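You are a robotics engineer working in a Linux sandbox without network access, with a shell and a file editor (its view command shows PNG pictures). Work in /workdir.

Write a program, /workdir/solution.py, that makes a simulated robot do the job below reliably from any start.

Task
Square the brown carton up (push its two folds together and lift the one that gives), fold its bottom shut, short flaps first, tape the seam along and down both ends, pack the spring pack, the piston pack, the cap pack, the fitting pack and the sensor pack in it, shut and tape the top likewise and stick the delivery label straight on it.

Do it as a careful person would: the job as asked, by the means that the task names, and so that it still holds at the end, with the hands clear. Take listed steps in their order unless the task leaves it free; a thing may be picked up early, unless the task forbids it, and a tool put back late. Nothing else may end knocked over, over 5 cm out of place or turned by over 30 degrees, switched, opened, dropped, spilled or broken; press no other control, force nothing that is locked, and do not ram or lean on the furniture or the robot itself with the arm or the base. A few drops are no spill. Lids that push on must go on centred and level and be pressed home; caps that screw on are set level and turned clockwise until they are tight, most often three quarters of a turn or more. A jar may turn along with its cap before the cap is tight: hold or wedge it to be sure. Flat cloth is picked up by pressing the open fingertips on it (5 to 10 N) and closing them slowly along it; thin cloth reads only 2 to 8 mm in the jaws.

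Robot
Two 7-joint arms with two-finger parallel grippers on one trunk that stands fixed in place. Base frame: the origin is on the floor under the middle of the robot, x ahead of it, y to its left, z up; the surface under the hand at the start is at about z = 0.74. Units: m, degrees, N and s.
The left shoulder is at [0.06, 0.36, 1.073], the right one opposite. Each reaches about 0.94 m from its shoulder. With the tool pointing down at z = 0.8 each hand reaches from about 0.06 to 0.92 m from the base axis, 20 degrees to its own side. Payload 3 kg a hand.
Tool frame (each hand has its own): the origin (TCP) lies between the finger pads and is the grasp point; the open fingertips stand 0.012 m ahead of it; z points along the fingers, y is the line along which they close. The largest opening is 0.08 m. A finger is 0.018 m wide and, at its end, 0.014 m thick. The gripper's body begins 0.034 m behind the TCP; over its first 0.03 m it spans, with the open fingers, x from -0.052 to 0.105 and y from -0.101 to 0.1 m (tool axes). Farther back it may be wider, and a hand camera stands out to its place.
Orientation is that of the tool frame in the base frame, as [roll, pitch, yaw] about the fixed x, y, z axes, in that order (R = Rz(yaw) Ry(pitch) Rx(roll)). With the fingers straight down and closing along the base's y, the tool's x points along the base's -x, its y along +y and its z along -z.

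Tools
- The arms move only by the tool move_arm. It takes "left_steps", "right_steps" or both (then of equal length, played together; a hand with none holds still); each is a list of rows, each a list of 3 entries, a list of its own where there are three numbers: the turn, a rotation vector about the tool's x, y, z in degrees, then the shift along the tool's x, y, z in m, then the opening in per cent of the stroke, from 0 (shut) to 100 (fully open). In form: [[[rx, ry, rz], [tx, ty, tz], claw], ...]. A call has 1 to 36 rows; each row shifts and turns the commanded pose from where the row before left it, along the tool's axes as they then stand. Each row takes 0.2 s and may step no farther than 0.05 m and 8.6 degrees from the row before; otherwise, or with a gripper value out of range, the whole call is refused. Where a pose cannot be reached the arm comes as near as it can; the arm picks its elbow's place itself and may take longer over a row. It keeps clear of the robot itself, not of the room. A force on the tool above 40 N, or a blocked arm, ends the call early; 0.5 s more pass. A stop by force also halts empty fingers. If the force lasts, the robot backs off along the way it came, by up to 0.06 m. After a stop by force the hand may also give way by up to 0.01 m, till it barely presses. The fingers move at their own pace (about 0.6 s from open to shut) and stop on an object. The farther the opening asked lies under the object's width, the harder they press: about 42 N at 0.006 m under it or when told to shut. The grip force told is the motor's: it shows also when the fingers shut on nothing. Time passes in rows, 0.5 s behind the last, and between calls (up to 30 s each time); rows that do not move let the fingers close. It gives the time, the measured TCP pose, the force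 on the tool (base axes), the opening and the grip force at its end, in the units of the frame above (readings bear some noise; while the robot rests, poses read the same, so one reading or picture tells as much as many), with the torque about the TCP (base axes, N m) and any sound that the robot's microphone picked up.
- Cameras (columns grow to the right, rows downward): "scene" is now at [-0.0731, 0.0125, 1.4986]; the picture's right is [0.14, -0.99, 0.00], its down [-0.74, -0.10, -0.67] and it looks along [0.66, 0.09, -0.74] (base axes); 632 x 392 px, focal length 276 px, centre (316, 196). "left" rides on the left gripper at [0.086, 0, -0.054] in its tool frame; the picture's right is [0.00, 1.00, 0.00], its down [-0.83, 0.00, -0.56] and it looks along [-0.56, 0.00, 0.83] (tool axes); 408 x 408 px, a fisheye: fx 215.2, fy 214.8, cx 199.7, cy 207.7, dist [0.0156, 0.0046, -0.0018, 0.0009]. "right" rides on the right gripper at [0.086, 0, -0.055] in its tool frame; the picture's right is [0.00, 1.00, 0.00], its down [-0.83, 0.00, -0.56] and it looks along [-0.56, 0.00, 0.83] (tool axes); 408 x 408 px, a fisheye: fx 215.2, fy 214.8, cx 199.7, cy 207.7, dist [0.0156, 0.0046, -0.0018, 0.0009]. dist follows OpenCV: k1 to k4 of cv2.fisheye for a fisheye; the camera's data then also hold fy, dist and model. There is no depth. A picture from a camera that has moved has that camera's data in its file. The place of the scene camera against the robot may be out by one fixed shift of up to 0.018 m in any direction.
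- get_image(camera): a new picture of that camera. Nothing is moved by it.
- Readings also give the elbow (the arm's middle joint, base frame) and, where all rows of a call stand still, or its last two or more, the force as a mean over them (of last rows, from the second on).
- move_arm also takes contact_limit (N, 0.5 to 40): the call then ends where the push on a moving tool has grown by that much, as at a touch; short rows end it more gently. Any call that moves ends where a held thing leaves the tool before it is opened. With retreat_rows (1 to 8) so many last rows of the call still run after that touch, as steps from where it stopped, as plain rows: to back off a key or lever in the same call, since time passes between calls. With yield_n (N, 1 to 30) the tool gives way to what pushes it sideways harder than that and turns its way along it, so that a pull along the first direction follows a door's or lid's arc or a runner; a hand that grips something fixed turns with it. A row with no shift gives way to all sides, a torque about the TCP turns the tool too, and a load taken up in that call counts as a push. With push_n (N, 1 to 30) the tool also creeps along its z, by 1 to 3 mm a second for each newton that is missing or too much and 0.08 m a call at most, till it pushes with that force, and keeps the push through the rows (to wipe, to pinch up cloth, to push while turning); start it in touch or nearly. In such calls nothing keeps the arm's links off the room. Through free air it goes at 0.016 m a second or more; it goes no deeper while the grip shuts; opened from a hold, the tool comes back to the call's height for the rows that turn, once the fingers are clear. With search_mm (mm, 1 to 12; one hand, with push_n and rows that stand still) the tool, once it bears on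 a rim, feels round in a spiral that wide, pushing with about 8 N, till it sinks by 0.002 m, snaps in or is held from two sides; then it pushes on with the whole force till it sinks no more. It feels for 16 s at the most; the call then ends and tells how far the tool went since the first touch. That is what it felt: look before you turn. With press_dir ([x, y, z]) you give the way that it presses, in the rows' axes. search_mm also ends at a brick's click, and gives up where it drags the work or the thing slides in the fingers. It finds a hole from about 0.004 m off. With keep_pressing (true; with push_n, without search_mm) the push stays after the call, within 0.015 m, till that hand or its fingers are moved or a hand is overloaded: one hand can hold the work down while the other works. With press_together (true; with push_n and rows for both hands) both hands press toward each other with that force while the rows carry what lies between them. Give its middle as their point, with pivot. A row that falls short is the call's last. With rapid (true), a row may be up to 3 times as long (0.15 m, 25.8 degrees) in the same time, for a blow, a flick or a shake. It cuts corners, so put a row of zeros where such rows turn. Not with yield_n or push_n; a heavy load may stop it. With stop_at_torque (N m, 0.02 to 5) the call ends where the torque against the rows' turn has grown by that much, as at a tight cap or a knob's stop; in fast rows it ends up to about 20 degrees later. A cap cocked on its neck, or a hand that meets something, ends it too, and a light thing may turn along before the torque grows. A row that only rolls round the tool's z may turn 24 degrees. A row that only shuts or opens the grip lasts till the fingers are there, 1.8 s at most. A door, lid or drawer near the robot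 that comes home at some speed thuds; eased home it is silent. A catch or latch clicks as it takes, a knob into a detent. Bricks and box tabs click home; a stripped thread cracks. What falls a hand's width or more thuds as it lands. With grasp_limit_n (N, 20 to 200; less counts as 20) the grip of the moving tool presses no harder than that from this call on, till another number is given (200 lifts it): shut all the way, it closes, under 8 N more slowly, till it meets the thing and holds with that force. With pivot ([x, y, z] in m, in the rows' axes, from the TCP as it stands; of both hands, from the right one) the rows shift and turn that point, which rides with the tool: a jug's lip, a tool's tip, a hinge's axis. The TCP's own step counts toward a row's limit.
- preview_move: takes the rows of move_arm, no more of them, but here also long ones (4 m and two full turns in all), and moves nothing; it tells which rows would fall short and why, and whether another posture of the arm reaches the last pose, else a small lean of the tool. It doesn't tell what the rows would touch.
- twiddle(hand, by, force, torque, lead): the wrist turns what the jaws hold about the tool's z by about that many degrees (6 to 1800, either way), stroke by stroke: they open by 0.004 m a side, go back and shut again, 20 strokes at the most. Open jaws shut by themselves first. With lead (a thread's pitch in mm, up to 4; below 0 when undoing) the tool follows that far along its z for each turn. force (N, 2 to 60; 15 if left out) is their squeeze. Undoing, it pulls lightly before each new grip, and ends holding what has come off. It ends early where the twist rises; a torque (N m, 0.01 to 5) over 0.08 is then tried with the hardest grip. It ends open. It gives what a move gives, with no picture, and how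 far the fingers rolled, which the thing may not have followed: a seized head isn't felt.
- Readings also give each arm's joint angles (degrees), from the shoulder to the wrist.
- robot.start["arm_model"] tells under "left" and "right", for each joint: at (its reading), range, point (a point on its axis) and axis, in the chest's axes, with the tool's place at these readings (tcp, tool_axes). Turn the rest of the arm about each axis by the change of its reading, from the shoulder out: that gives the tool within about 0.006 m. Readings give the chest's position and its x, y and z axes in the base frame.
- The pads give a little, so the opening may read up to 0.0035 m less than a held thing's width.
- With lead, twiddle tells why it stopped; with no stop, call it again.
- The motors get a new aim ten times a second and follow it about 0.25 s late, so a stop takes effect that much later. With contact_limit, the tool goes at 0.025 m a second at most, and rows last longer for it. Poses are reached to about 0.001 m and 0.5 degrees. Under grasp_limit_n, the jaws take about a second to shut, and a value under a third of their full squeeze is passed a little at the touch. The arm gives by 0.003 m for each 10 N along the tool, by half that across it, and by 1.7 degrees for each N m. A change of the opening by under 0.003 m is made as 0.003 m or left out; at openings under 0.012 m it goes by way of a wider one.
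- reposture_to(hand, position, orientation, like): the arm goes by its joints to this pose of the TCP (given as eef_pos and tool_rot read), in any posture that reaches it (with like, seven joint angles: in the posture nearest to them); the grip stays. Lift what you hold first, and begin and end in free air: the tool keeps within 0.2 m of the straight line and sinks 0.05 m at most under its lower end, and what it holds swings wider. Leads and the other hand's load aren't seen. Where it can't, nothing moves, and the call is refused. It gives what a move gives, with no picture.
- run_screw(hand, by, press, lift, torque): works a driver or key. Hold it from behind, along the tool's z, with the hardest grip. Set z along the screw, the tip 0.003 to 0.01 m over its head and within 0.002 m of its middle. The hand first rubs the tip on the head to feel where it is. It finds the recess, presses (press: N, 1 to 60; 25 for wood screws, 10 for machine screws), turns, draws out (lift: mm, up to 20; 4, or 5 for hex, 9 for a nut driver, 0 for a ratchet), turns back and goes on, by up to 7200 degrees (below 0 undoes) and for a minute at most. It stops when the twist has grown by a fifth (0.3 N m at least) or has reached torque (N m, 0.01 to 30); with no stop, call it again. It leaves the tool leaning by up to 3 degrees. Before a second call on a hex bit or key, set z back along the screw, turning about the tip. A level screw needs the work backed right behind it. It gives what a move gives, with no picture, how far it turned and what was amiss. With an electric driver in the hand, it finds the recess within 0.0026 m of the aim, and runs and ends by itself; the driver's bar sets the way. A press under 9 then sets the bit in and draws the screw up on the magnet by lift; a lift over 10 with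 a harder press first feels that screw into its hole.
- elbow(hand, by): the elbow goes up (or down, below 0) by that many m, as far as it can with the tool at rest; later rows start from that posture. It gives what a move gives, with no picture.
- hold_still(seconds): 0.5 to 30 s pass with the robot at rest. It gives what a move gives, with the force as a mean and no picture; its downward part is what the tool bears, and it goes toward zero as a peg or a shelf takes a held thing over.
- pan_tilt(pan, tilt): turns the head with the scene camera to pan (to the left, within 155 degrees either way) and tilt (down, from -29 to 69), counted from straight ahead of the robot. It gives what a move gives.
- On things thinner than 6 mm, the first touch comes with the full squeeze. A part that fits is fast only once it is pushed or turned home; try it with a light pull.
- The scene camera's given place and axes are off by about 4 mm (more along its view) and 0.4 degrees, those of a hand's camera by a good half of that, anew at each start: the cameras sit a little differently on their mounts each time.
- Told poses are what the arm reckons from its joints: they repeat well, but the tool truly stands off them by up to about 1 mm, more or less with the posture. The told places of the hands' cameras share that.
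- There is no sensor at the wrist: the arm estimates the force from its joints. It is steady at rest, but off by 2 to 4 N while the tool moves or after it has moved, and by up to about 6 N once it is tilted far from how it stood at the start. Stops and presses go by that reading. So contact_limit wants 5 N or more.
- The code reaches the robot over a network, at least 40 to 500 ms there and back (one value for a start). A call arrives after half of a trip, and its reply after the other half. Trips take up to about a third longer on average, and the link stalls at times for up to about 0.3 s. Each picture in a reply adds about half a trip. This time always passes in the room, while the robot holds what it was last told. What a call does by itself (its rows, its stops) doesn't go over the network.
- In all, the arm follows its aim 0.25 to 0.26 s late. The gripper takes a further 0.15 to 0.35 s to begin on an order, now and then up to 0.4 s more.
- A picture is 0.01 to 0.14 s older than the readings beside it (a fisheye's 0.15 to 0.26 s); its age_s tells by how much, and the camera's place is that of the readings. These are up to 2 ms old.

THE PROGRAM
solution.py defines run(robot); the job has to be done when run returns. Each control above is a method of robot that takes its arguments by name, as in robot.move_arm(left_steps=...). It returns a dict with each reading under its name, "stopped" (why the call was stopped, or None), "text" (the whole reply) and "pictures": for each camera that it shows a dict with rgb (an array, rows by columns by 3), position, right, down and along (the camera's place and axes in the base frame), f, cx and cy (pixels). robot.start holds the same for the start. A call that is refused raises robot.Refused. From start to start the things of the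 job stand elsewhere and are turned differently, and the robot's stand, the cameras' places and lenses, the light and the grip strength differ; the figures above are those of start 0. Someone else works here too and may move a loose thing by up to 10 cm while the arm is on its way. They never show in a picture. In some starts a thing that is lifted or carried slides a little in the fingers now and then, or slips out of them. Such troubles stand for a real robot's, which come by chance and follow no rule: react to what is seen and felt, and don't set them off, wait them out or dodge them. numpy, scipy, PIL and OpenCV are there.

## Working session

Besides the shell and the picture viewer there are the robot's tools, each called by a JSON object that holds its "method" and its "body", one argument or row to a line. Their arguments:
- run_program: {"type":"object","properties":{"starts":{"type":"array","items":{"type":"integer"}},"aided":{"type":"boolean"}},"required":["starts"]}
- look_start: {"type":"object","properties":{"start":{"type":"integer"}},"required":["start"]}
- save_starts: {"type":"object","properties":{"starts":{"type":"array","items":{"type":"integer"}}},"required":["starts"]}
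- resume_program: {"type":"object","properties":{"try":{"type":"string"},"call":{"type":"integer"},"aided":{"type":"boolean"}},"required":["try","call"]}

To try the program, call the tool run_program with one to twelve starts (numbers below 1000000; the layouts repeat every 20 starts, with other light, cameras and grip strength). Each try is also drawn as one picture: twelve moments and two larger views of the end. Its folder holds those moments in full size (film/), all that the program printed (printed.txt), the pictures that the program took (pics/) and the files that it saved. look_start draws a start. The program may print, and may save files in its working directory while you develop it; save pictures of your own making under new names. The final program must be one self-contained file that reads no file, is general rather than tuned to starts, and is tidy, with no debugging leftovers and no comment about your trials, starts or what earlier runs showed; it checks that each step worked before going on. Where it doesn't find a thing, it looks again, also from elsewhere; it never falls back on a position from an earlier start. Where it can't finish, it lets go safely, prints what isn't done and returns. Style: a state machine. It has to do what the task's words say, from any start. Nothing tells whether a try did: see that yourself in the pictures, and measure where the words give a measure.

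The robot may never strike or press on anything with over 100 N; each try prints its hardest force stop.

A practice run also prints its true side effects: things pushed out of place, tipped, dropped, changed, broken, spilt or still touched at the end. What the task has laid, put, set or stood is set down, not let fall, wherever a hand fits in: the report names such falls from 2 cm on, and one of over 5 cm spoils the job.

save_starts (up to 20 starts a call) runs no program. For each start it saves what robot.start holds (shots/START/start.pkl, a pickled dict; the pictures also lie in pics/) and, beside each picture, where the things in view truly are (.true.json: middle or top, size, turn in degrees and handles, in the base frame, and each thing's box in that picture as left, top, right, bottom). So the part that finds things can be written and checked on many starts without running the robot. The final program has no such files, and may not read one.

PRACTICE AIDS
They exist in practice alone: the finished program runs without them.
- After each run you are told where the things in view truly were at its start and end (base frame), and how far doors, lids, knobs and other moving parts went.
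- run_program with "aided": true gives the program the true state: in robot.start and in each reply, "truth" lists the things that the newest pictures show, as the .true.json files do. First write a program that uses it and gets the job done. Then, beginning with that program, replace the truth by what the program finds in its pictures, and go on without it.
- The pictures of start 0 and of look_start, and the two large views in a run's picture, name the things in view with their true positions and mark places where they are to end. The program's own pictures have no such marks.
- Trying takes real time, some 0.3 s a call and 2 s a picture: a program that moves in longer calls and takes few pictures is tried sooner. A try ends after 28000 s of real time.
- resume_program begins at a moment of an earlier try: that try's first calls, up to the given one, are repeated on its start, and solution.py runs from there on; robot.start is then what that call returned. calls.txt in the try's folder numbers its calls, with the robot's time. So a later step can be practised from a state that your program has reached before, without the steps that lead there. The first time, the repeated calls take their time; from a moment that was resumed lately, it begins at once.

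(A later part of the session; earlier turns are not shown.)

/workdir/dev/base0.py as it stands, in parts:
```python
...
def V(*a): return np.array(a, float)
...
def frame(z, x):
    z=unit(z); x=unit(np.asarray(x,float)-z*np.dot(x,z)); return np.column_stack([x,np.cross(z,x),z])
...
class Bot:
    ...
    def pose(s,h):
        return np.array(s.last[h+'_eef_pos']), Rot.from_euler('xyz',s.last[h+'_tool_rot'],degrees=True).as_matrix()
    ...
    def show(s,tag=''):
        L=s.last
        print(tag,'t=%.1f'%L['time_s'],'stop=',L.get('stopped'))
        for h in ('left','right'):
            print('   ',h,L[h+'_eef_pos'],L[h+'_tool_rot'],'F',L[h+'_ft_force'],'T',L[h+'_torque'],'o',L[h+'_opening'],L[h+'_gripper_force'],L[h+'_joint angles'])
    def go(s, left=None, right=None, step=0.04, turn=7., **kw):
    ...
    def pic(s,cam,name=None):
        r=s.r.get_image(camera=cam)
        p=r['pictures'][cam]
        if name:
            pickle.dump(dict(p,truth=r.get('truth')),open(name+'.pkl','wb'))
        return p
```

View /workdir/v/a.png

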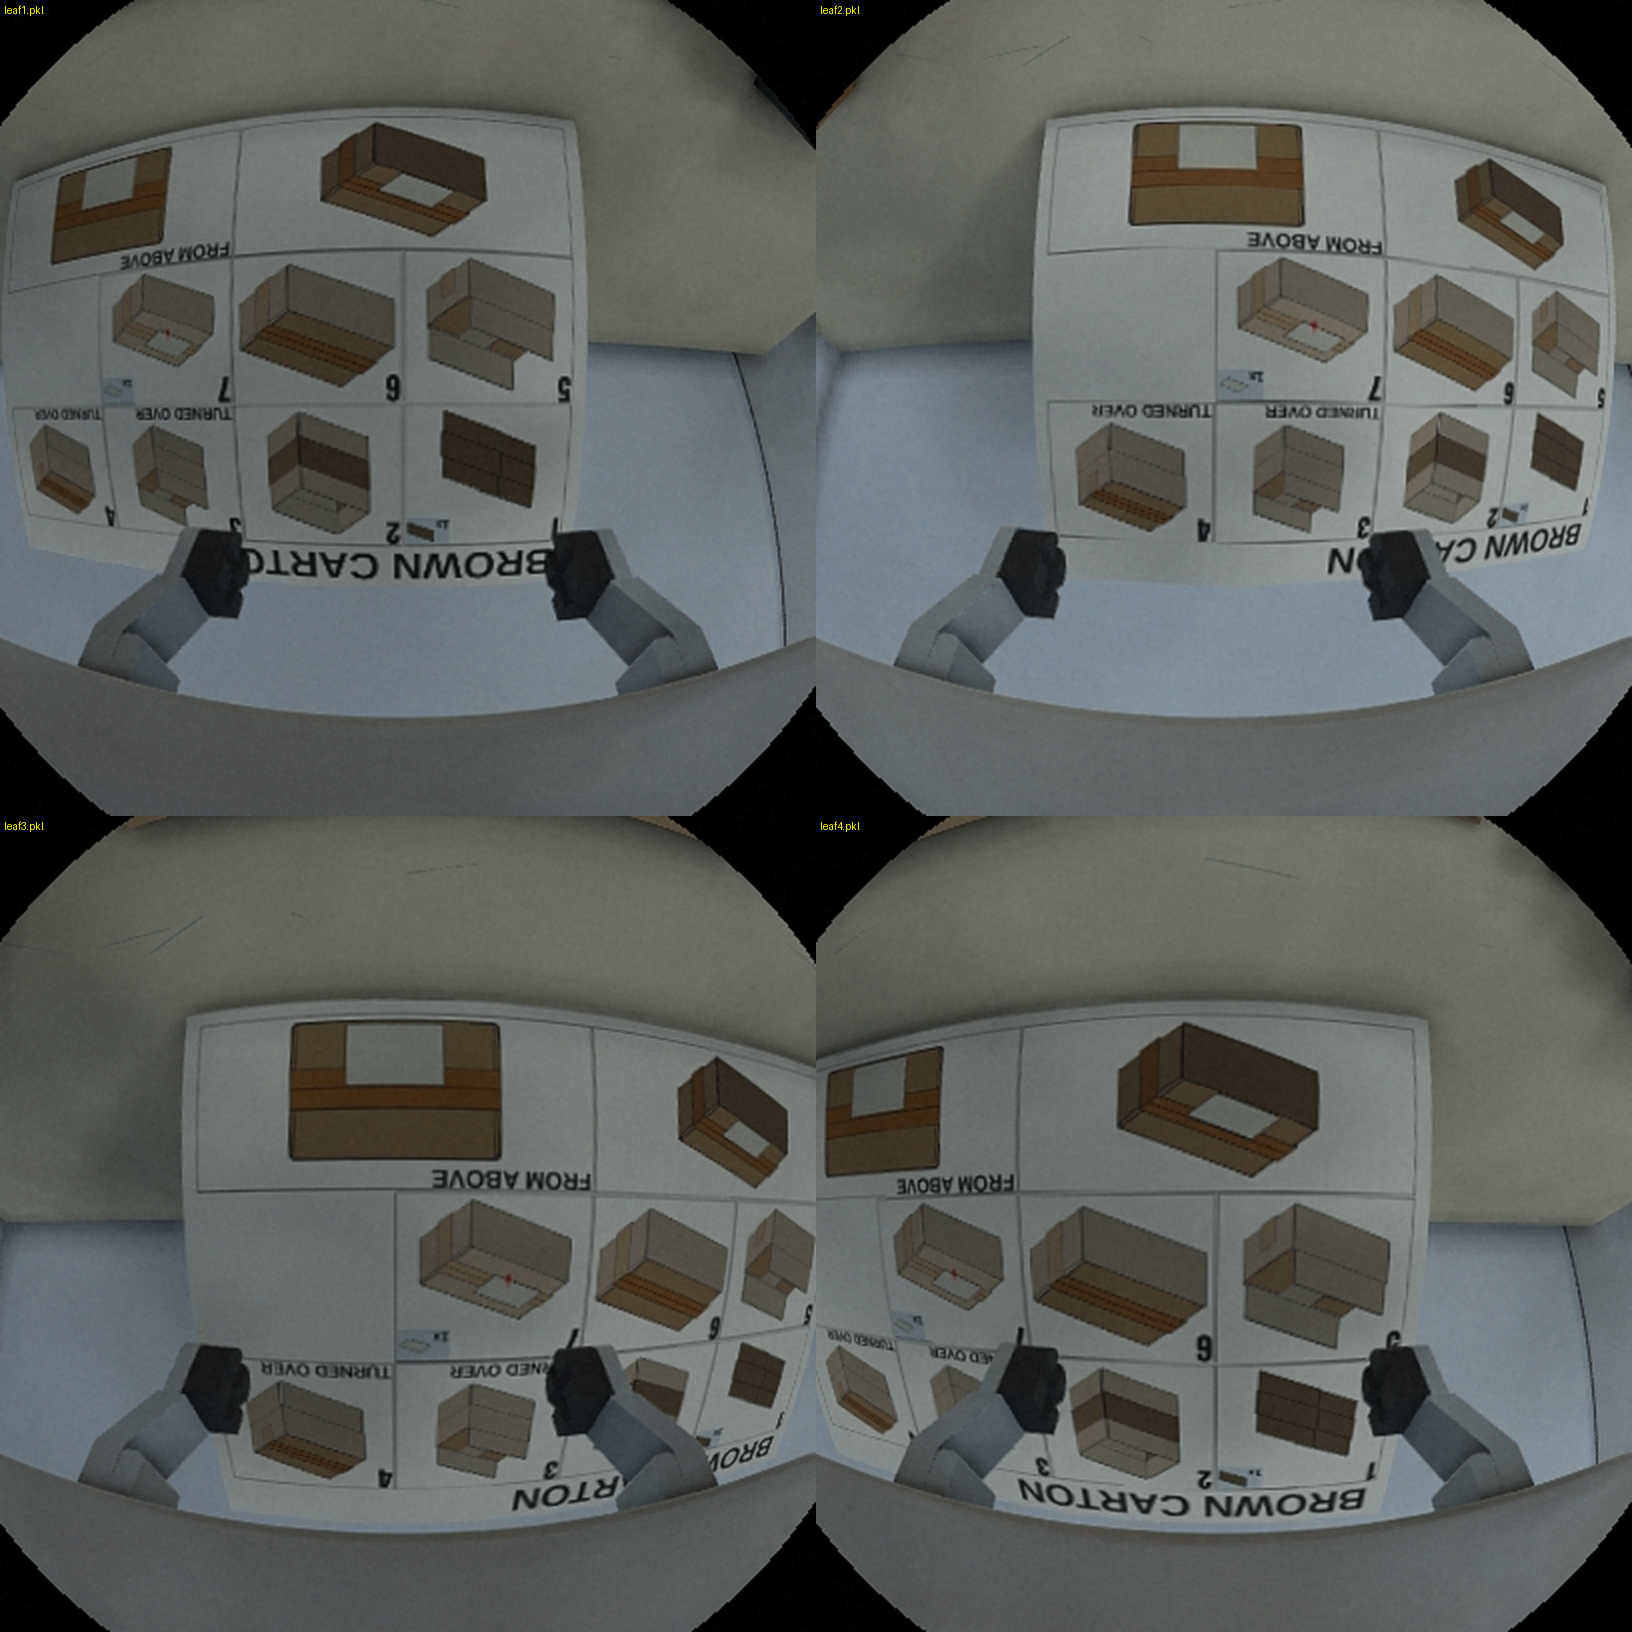

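View /workdir/v/b.png

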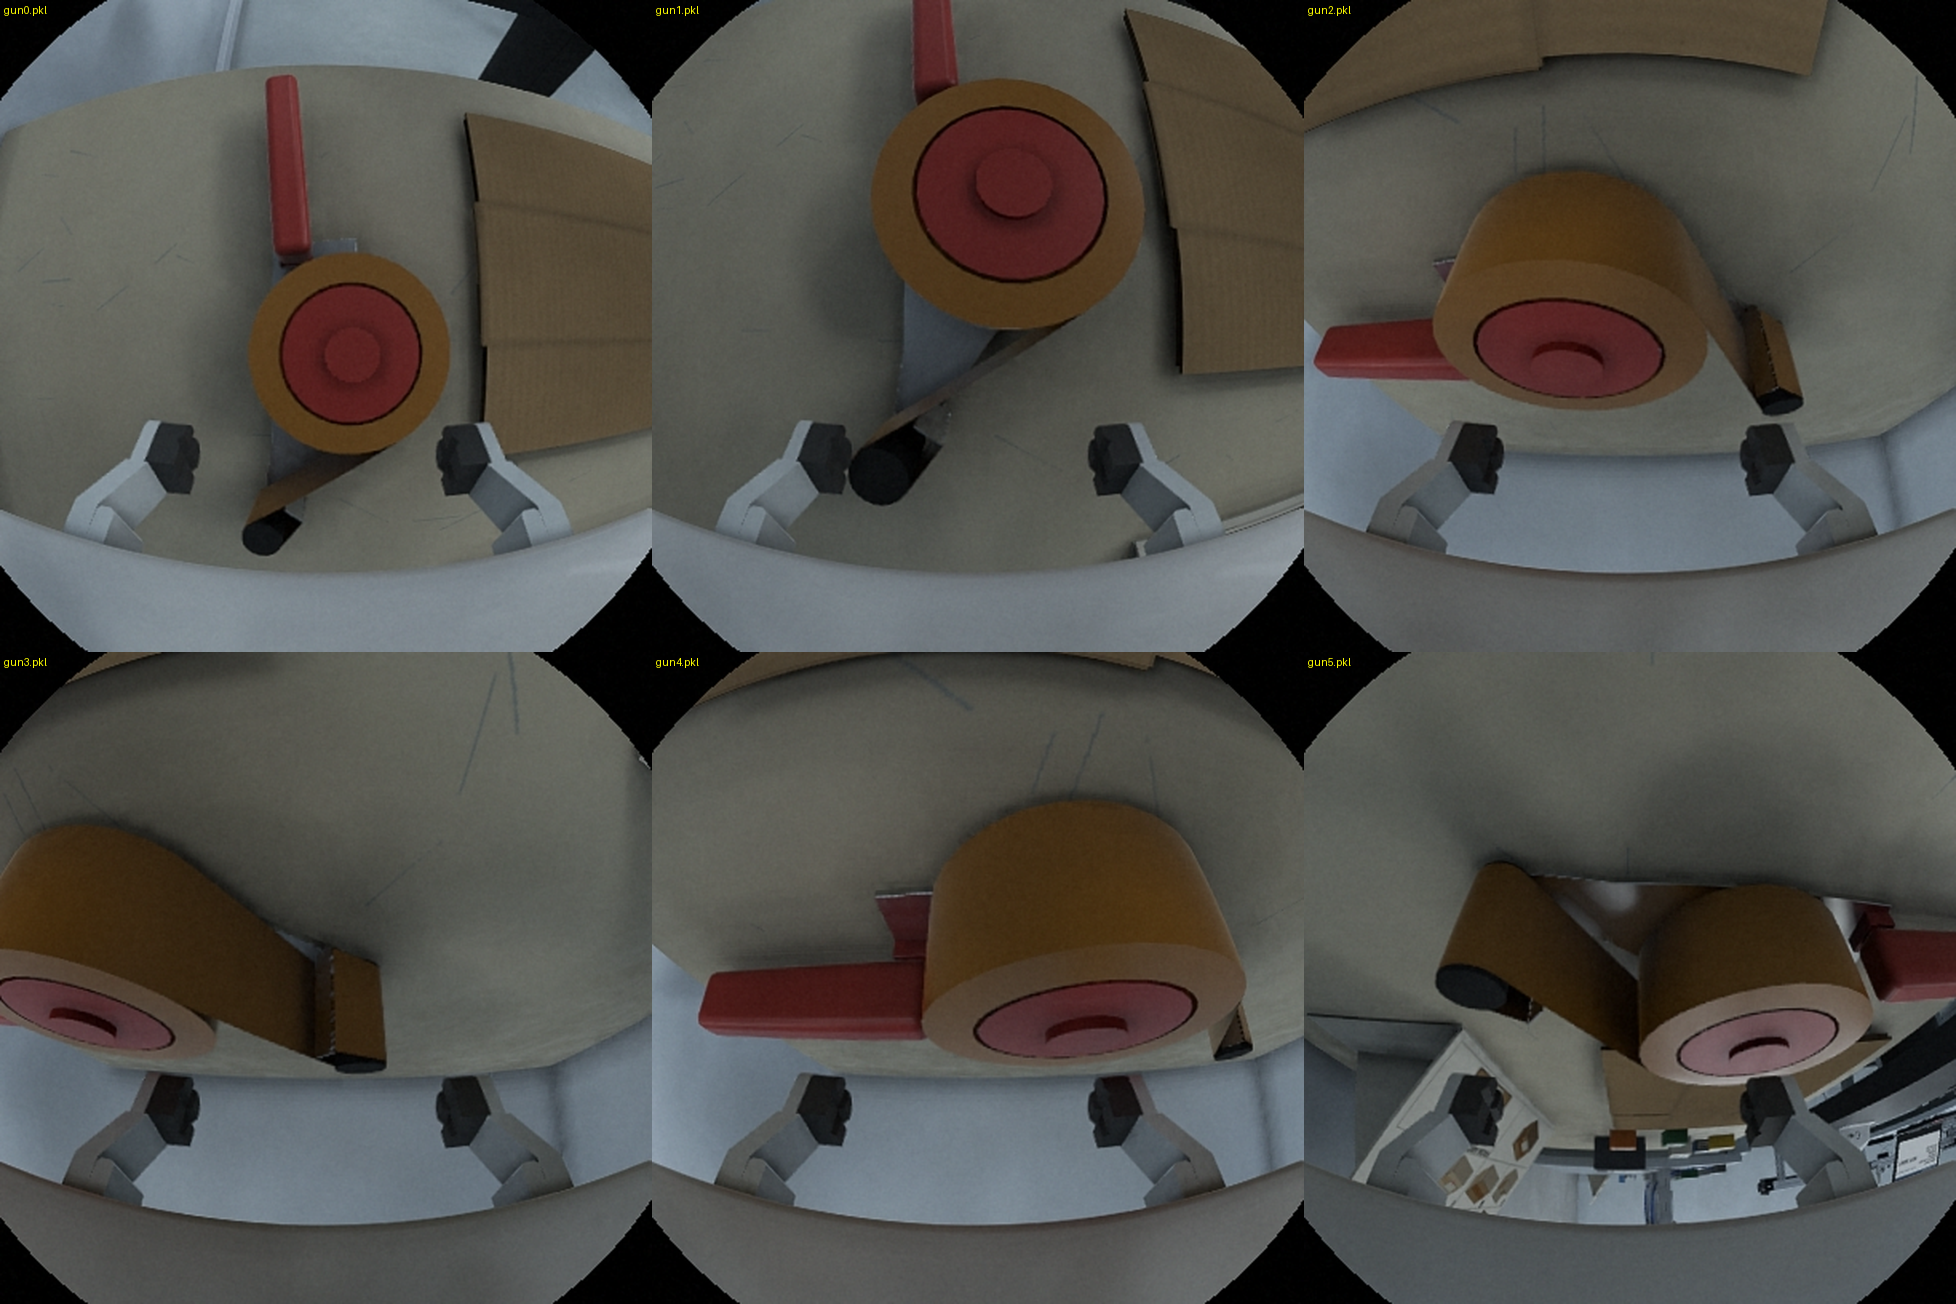

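View /workdir/v/c.png

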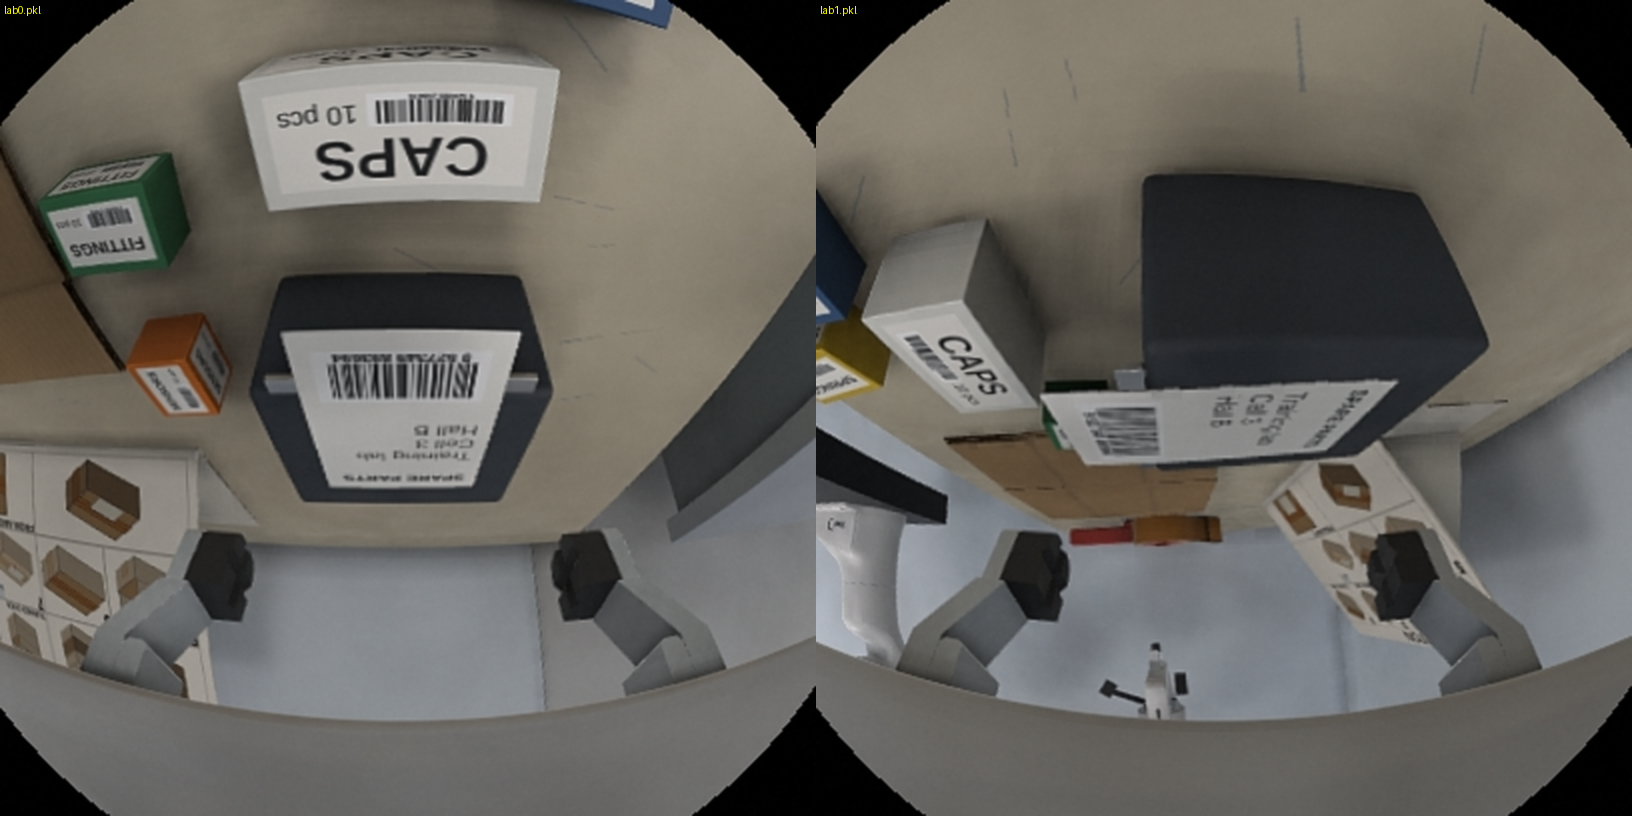

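```bash
cd /workdir/dev && cat > cam.py <<'EOF'
import numpy as np, cv2, pickle, json
from PIL import Image, ImageDraw
def project(pic, P):
    P=np.asarray(P,float)-pic['position']
    x,y,z=P@pic['right'],P@pic['down'],P@pic['along']
    if 'dist' in pic:
        r=np.hypot(x,y)+1e-12; t=np.arctan2(r,z); k=pic['dist']; t2=t*t
        d=t*(1+t2*(k[0]+t2*(k[1]+t2*(k[2]+t2*k[3]))))/r
        return np.stack([pic['cx']+pic['f']*x*d,pic['cy']+pic['fy']*y*d],-1)
    z=np.maximum(z,1e-6)
    return np.stack([pic['cx']+pic['f']*x/z,pic['cy']+pic['f']*y/z],-1)
def ray(pic,uv):
    uv=np.asarray(uv,float)
    x=(uv[...,0]-pic['cx'])/pic['f']; y=(uv[...,1]-pic['cy'])/pic.get('fy',pic['f'])
    if 'dist' in pic:
        d=np.hypot(x,y)+1e-12; t=d.copy(); k=pic['dist']
        for _ in range(8):
            t2=t*t; t=d/(1+t2*(k[0]+t2*(k[1]+t2*(k[2]+t2*k[3]))))
        s=np.sin(t)/d; x,y,z=x*s,y*s,np.cos(t)
    else: z=np.ones_like(x)
    v=x[...,None]*pic['right']+y[...,None]*pic['down']+z[...,None]*pic['along']
    return v/np.linalg.norm(v,axis=-1,keepdims=True)
def load(f):
    if f.endswith('.pkl'): return pickle.load(open(f,'rb'))
    d=json.load(open(f[:-4]+'.json'))
    for k in ('position','right','down','along','dist'):
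        if k in d: d[k]=np.array(d[k])
    d['rgb']=np.array(Image.open(f).convert('RGB')); return d
def plane(pic,o,u,v,ur,vr,res,grid=0.01,gain=1.5):
    # image right = u, image up = v
    us=np.arange(ur[0],ur[1],res); vs=np.arange(vr[1],vr[0],-res)
    P=np.asarray(o)+us[None,:,None]*np.asarray(u)+vs[:,None,None]*np.asarray(v)
    m=project(pic,P).astype(np.float32)
    im=cv2.remap(pic['rgb'],m[...,0],m[...,1],cv2.INTER_CUBIC)
    im=Image.fromarray(np.clip(im*gain,0,255).astype(np.uint8)); d=ImageDraw.Draw(im,'RGBA')
    if grid:
        for i in range(int(np.ceil(ur[0]/grid)),int(ur[1]/grid)+1):
            x=(i*grid-ur[0])/res; d.line([x,0,x,im.height],fill=(0,255,255,110 if i%5==0 else 35))
            if i%2==0: d.text((x+2,2),'%d'%round(i*grid*1000),fill=(255,255,0))
        for i in range(int(np.ceil(vr[0]/grid)),int(vr[1]/grid)+1):
            y=(vr[1]-i*grid)/res; d.line([0,y,im.width,y],fill=(0,255,255,110 if i%5==0 else 35))
            if i%2==0: d.text((2,y+2),'%d'%round(i*grid*1000),fill=(255,255,0))
    return im
def stack(ims,cols):
    w=max(i.width for i in ims);h=max(i.height for i in ims)
    M=Image.new('RGB',(w*min(cols,len(ims)),h*((len(ims)+cols-1)//cols)))
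    for k,i in enumerate(ims): M.paste(i,((k%cols)*w,(k//cols)*h))
    return M
EOF
python3 -c "
from cam import *
R='../runs/003_start0/'
a=np.radians(5);u=np.array([np.cos(a),np.sin(a),0]);v=np.array([-u[1],u[0],0])
ims=[]
for f,z in (('gun0',0.794),('gun1',0.794),('gun0',0.78),('gun1',0.742)):
    ims.append(plane(load(R+f+'.pkl'),[0.594,-0.478,z],u,v,(-0.17,0.18),(-0.08,0.08),0.0004,gain=2.2))
stack(ims,2).save('../v/a.png')
"
```

```text
(no output)
```

View /workdir/v/a.png

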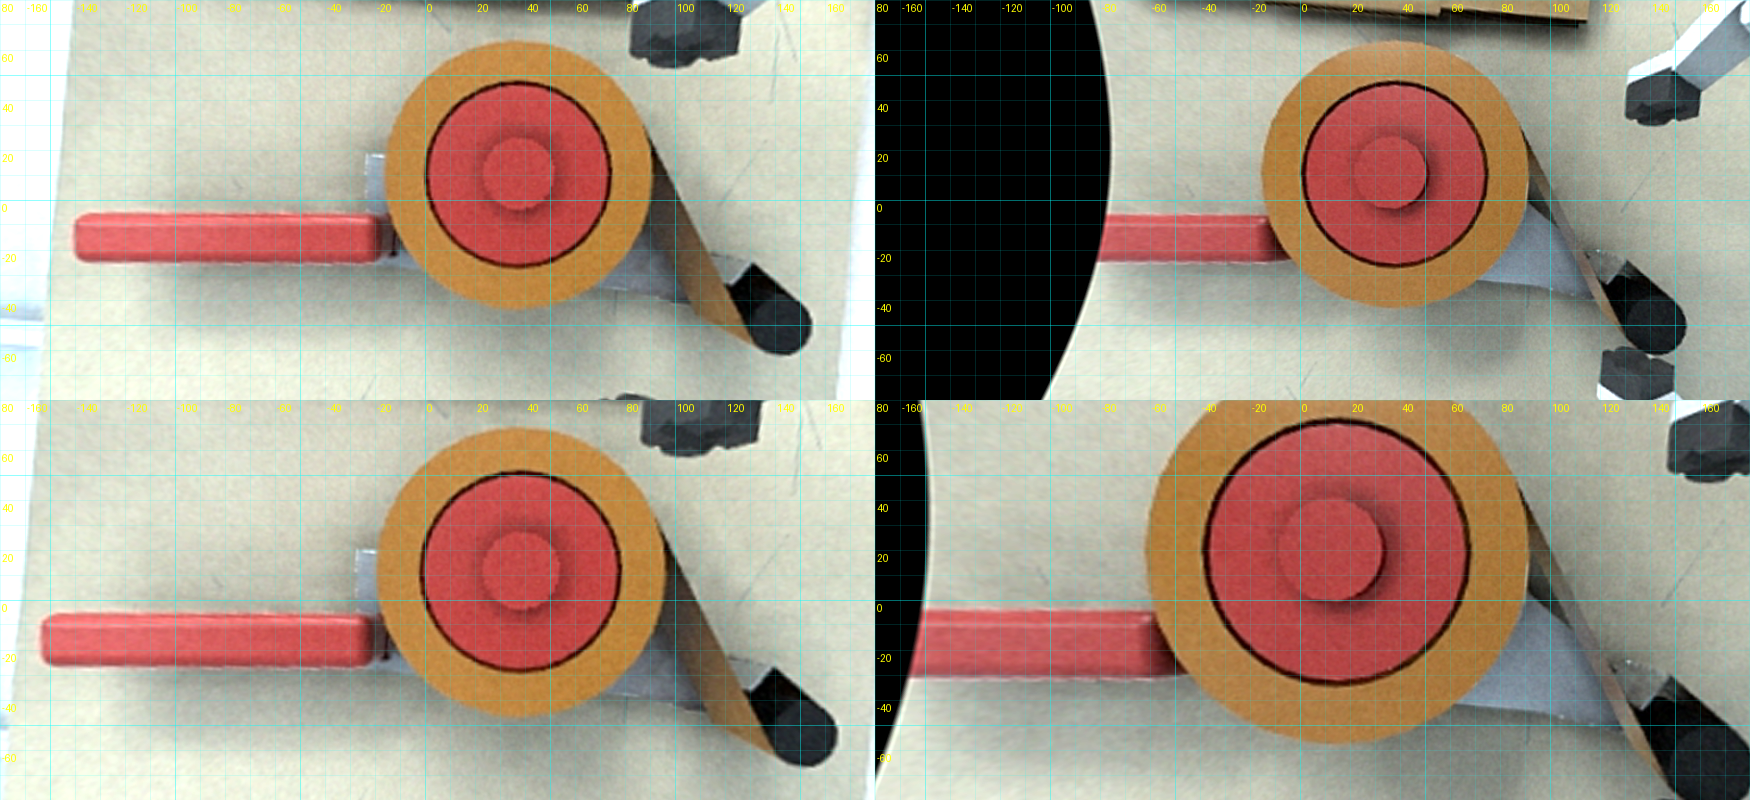

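```bash
cd /workdir/dev && grep -o "dict_keys.*" ../runs/003_start0/printed.txt | cut -c400-; python3 -c "
from cam import *
ims=[]
for s in (0,1):
    p=load(f'../shots/{s}/pics/000_scene.png')
    ims.append(plane(p,[0,0,0.74],[0,-1,0],[1,0,0],(-0.6,1.2),(0.25,1.35),0.00125,grid=0.05,gain=1.3))
stack(ims,1).save('../v/a.png')
"
```

```text
 axes', 'head pan, tilt', 'truth', 'pictures']) dict_keys([])
```

View /workdir/v/a.png

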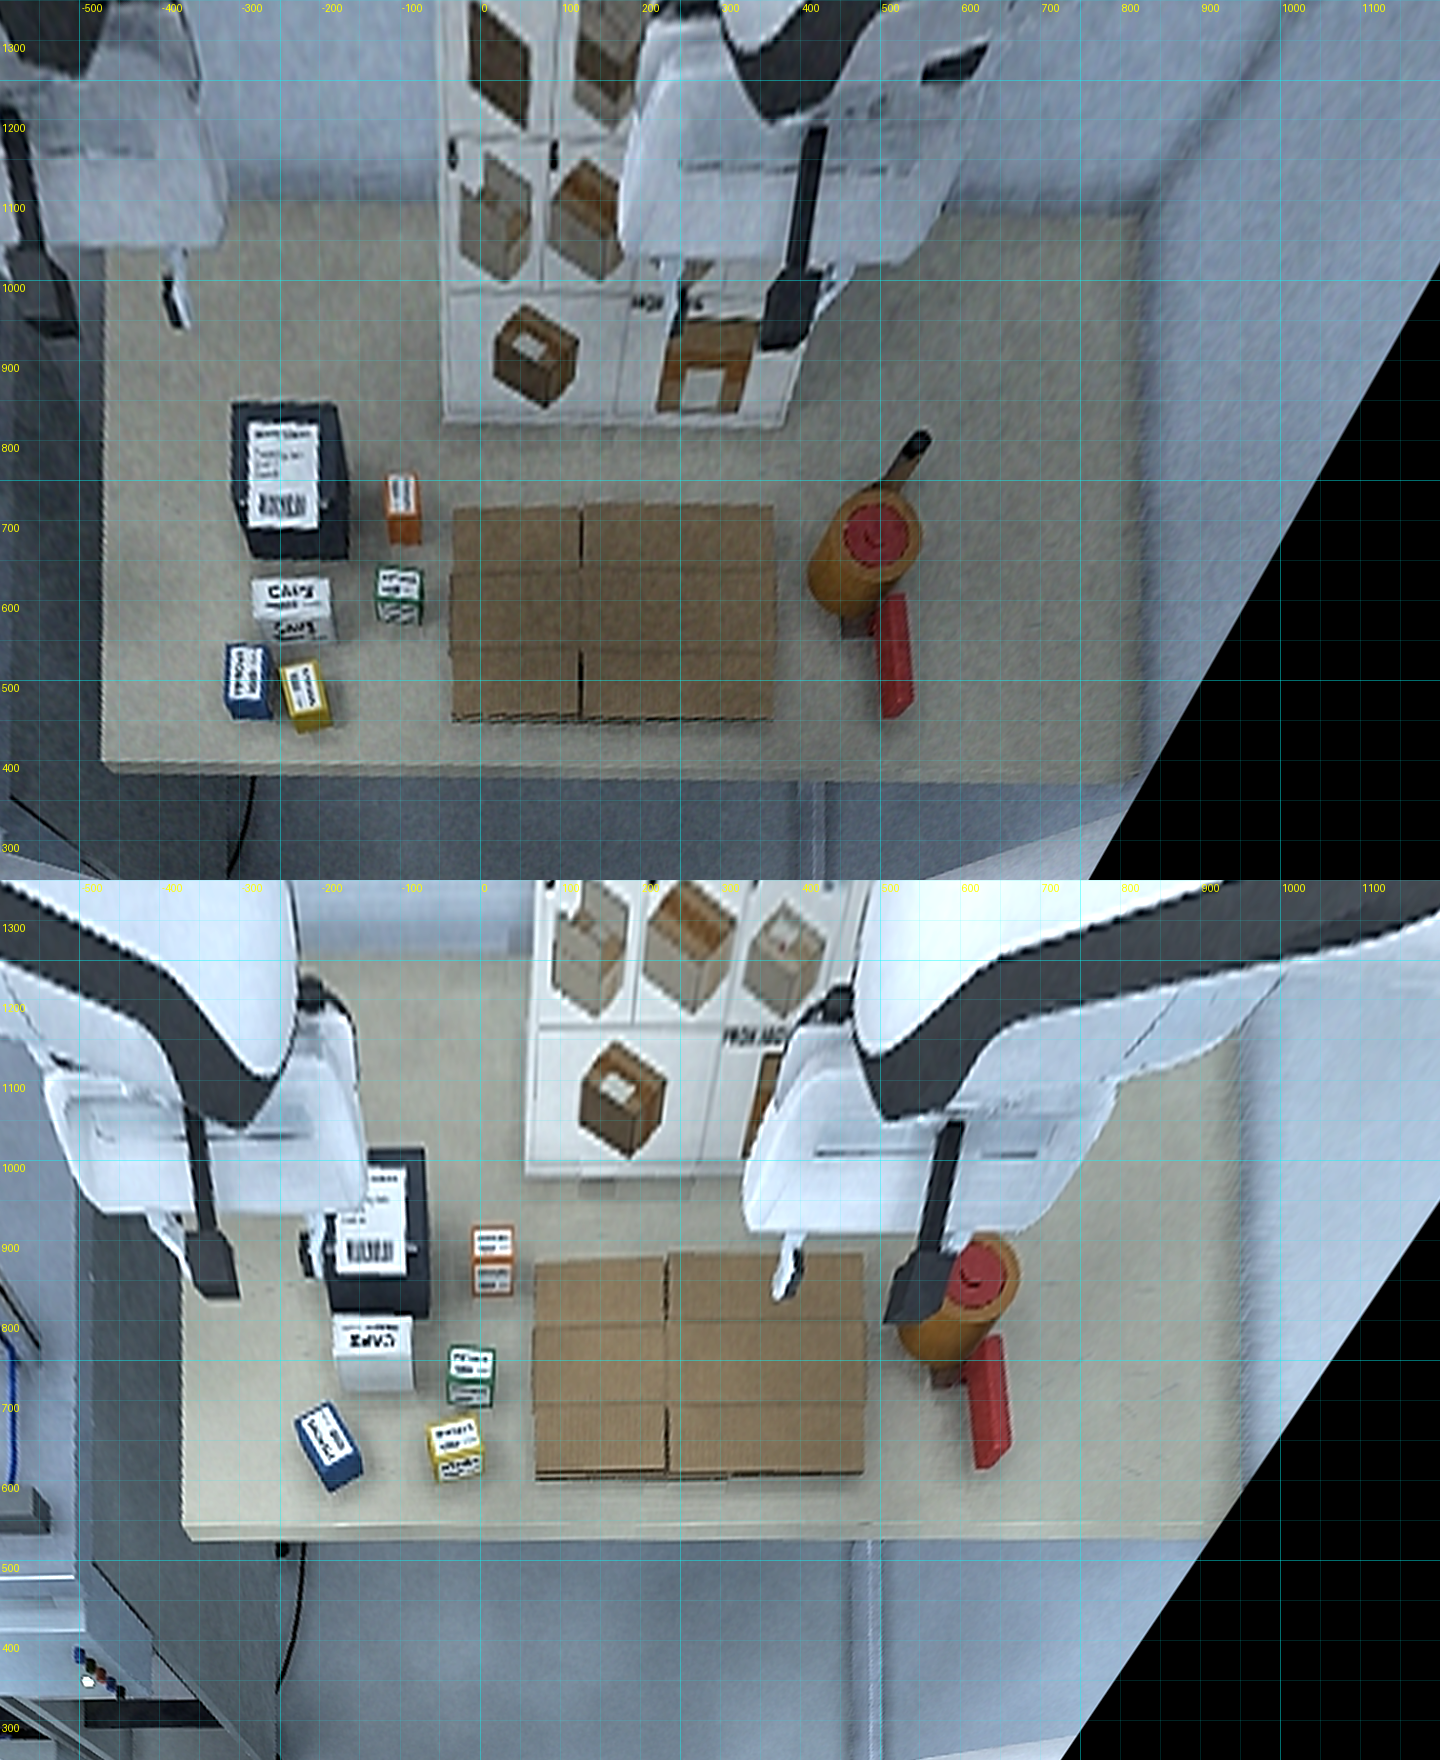

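```bash
cd /workdir/dev && cat >> base0.py <<'EOF'
    def truth(s,name):
        for t in s.last.get('truth') or []:
            if t['name']==name: return t
    def angles(s,tag=''):
        out=[]
        for t in s.last.get('truth') or []:
            if 'now' in t: out.append('%s=%g'%(t['name'][13:].replace(' flap','').replace('bottom','B').replace('top','T').replace(' ','_'),t['now']))
            elif t['name']=='brown carton': out.append('C=%s yaw %g tilt %g'%(t['centre'],t['yaw'],t['tilt']))
        print(tag,'t=%.1f'%s.last['time_s'],s.last.get('stopped') or '','FL',s.last['left_ft_force'],'FR',s.last['right_ft_force'],' '.join(sorted(out)))
    def wait(s,t): s.last=s.r.hold_still(seconds=t)
    def look(s,cam,name=None):
        r=s.r.get_image(camera=cam); s.last=dict(s.last,truth=r.get('truth'))
        p=r['pictures'][cam]
        if name: pickle.dump(dict(p,truth=r.get('truth')),open(name+'.pkl','wb'))
        return p
def tip(p,R,o=None): return (np.asarray(p)-0.012*R[:,2],R,o)
EOF
cat > ex2.py <<'EOF'
def run(robot):
    b=Bot(robot)
    c=V(0.536,-0.172,0.74); a=V(math.cos(math.radians(-85)),math.sin(math.radians(-85)),0); bb=np.cross(Z,a)
    RL=frame(-Z*math.cos(0.3)+a*math.sin(0.3),-a); RR=frame(-Z,-a)
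    L=c-a*(0.12+0.014); H=c+0.12*a
    b.go(left=tip(L+0.12*Z,RL,0.045),right=tip(H+a*0.18+0.12*Z,RR,0.045)); b.angles('above')
    b.go(left=tip(L+0.0045*Z,RL),right=tip(H+a*0.18+0.002*Z,RR),step=0.02); b.angles('down'); b.show()
    b.look('scene','s0'); b.look('right','r0'); b.look('left','l0')
    b.go(right=tip(H+a*0.15+0.002*Z,RR),step=0.003,contact_limit=7); b.angles('touch'); b.show(); print(b.last['text'])
    p0=b.pose('right')[0]
    def at(t): 
        t=math.radians(t); return (p0+a*0.16*(math.cos(t)-1)+Z*0.16*math.sin(t),RR)
    for t0,t1 in ((0,6),(6,14),(14,30),(30,50),(50,70),(70,80),(80,88)):
        b.go(right=[at(t) for t in np.arange(t0+2,t1+1,2)]); b.angles('lift %d'%t1)
    b.look('scene','s1'); b.look('left','l1'); b.show()
    p=b.pose('right')[0]
    b.go(right=(p+a*0.02,RR)); b.angles('back 2')
    b.go(right=(p+a*0.05-0.01*Z,RR)); b.angles('back 5')
    b.go(right=(p+a*0.1-0.03*Z,RR)); b.angles('back 10')
    b.go(right=(p+a*0.15-0.08*Z,RR)); b.angles('back 15')
    b.look('scene','s2')
EOF
cat base0.py ex2.py > ../solution.py
```

```text
(no output)
```

{"method": "run_program", "body": {
  "starts": [13],
  "aided": true
}}

```text
start 13: the program ran to its end; ended at 26 s after 20 calls; force stops 1, the hardest at 40 N; side effects: none; picture: runs/004_start13/film.png
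truly, at the start (base frame, m): brown carton middle [0.536, -0.172, 0.742], turned -85.0 degrees; spring pack middle [0.488, 0.286, 0.756], turned 34.0 degrees; brown carton inside top [0.492, -0.176, 0.823], turned -85.0 degrees; piston pack middle [0.543, 0.091, 0.755], turned 63.0 degrees; cap pack middle [0.629, 0.245, 0.761], turned 54.0 degrees; fitting pack middle [0.634, 0.141, 0.755], turned 30.0 degrees; sensor pack middle [0.735, 0.003, 0.758], turned -82.0 degrees; delivery label middle [0.75, 0.157, 0.815], turned -95.0 degrees; brown carton left wall middle [0.532, -0.132, 0.748], turned to 2.0 degrees (shut 90.0, open 0.0); brown carton left bottom flap middle [0.445, -0.141, 0.748], turned to 0.0 degrees (shut 90.0, open 0.0); brown carton front bottom flap middle [0.445, -0.181, 0.742], turned to 0.0 degrees (shut 90.0, open 0.0); brown carton left top flap middle [0.62, -0.124, 0.748], turned to 0.0 degrees (shut 90.0, open 0.0); brown carton back wall middle [0.552, -0.331, 0.751], turned to 178.0 degrees (shut 90.0, open 0.0); brown carton back bottom flap middle [0.461, -0.34, 0.751], turned to 0.0 degrees (shut 90.0, open 0.0); brown carton front top flap middle [0.627, -0.163, 0.742], turned to 0.0 degrees (shut 90.0, open 0.0); label feeder middle [0.775, 0.155, 0.777], turned -95.0 degrees
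truly, at the end (base frame, m): brown carton middle [0.535, -0.152, 0.742], turned -85.0 degrees; spring pack middle [0.488, 0.286, 0.756], turned 34.0 degrees; brown carton inside top [0.491, -0.156, 0.823], turned -85.0 degrees; piston pack middle [0.543, 0.091, 0.755], turned 63.0 degrees; cap pack middle [0.629, 0.245, 0.761], turned 54.0 degrees; sensor pack middle [0.735, 0.003, 0.758], turned -82.0 degrees; brown carton left wall middle [0.532, -0.112, 0.748], turned to 2.0 degrees (shut 90.0, open 0.0); brown carton left bottom flap middle [0.445, -0.12, 0.748], turned to 0.0 degrees (shut 90.0, open 0.0); brown carton left top flap middle [0.619, -0.105, 0.748], turned to 0.0 degrees (shut 90.0, open 0.0); brown carton front bottom flap middle [0.444, -0.16, 0.742], turned to 0.0 degrees (shut 90.0, open 0.0); brown carton back wall middle [0.55, -0.312, 0.751], turned to 178.0 degrees (shut 90.0, open 0.0); brown carton front top flap middle [0.626, -0.144, 0.742], turned to 0.0 degrees (shut 90.0, open 0.0); red tape gun middle [0.644, -0.529, 0.769], turned 5.0 degrees; brown carton back bottom flap middle [0.459, -0.32, 0.751], turned to 0.0 degrees (shut 90.0, open 0.0); brown carton back top flap middle [0.641, -0.303, 0.751], turned to 0.0 degrees (shut 90.0, open 0.0)
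truly, parts that move: brown carton left wall turns from 90 (shut) to 0 (open) degrees: 2 at the start, 2 to 2 on the way, 2 at the end; brown carton left bottom flap turns from 90 (shut) to 0 (open) degrees: 0 at the start, 0 to 0 on the way, 0 at the end; brown carton front bottom flap turns from 90 (shut) to 0 (open) degrees: 0 at the start, 0 to 0 on the way, 0 at the end; brown carton left top flap turns from 90 (shut) to 0 (open) degrees: 0 at the start, 0 to 0 on the way, 0 at the end; brown carton back wall turns from 90 (shut) to 0 (open) degrees: 178 at the start, 178 to 178 on the way, 178 at the end; brown carton back bottom flap turns from 90 (shut) to 0 (open) degrees: 0 at the start, 0 to 0 on the way, 0 at the end; brown carton front top flap turns from 90 (shut) to 0 (open) degrees: 0 at the start, 0 to 0 on the way, 0 at the end; brown carton back top flap turns from 90 (shut) to 0 (open) degrees: 0 at the start, 0 to 0 on the way, 0 at the end
t joints allow a turn about the tool's z of: [90.0, -330.0]
chest position: [0.0, -0.0001, 1.0729]
chest axes: [[1.0, 0.0, 0.0], [0.0, 1.0, 0.0], [0.0, 0.0, 1.0]]
head pan, tilt: [5.5, 47.0]
stops so far: 1, the hardest at 40 N
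lift 6 t=9.8  FL [0.9, 1.5, 0.1] FR [3.0, -0.4, -0.6] C=[0.535, -0.152, 0.742] yaw -85 tilt 0 back_B=0 back_T=0 back_wall=178 front_B=0 front_T=0 left_B=0 left_T=0 left_wall=2
lift 14 t=11.2  FL [0.8, 1.6, 0.2] FR [1.2, 0.5, -1.1] C=[0.535, -0.152, 0.742] yaw -85 tilt 0 back_B=0 back_T=0 back_wall=178 front_B=0 front_T=0 left_B=0 left_T=0 left_wall=2
lift 30 t=13.5  FL [0.1, 1.9, -0.1] FR [0.7, -1.4, -1.0] C=[0.535, -0.152, 0.742] yaw -85 tilt 0 back_B=0 back_T=0 back_wall=178 front_B=0 front_T=0 left_B=0 left_T=0 left_wall=2
lift 50 t=16.1  FL [0.1, 1.9, 0.0] FR [0.6, 0.2, 0.5] C=[0.535, -0.152, 0.742] yaw -85 tilt 0 back_B=0 back_T=0 back_wall=178 front_B=0 front_T=0 left_B=0 left_T=0 left_wall=2
lift 70 t=18.8  FL [0.8, 2.2, 0.3] FR [0.5, -0.9, 0.3] C=[0.535, -0.152, 0.742] yaw -85 tilt 0 back_B=0 back_T=0 back_wall=178 front_B=0 front_T=0 left_B=0 left_T=0 left_wall=2
lift 80 t=20.4  FL [0.7, 2.2, 0.4] FR [2.0, -2.4, -0.2] C=[0.535, -0.152, 0.742] yaw -85 tilt 0 back_B=0 back_T=0 back_wall=178 front_B=0 front_T=0 left_B=0 left_T=0 left_wall=2
lift 88 t=21.8  FL [0.7, 2.2, 0.4] FR [1.6, -2.6, -0.5] C=[0.535, -0.152, 0.742] yaw -85 tilt 0 back_B=0 back_T=0 back_wall=178 front_B=0 front_T=0 left_B=0 left_T=0 left_wall=2
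 t=21.8 stop= None
    left [0.5234, -0.0351, 0.7623] [-179.9, 17.2, 95.2] F [0.7, 2.2, 0.4] T [-0.24, 0.17, -0.07] o 0.0451 0.0 [17.6, 40.6, 20.7, 119.7, 1.7, 10.9, -54.0]
    right [0.5456, -0.2872, 0.9141] [179.7, -0.3, 95.3] F [1.6, -2.6, -0.5] T [0.12, 0.02, 0.11] o 0.0451 0.1 [11.9, 4.7, -3.4, 139.0, 0.9, 36.0, 92.5]
back 2 t=23.0  FL [0.4, 1.8, -0.9] FR [2.0, 0.4, 0.3] C=[0.535, -0.152, 0.742] yaw -85 tilt 0 back_B=0 back_T=0 back_wall=178 front_B=0 front_T=0 left_B=0 left_T=0 left_wall=2
back 5 t=23.8  FL [1.2, 1.3, 1.1] FR [0.5, 0.3, 0.4] C=[0.535, -0.152, 0.742] yaw -85 tilt 0 back_B=0 back_T=0 back_wall=178 front_B=0 front_T=0 left_B=0 left_T=0 left_wall=2
back 10 t=24.8  FL [1.6, 2.1, 1.2] FR [1.8, -1.3, 0.1] C=[0.535, -0.152, 0.742] yaw -85 tilt 0 back_B=0 back_T=0 back_wall=178 front_B=0 front_T=0 left_B=0 left_T=0 left_wall=2
back 15 t=25.8  FL [1.3, 1.5, -0.4] FR [1.3, -0.3, 0.8] C=[0.535, -0.152, 0.742] yaw -85 tilt 0 back_B=0 back_T=0 back_wall=178 front_B=0 front_T=0 left_B=0 left_T=0 left_wall=2
```

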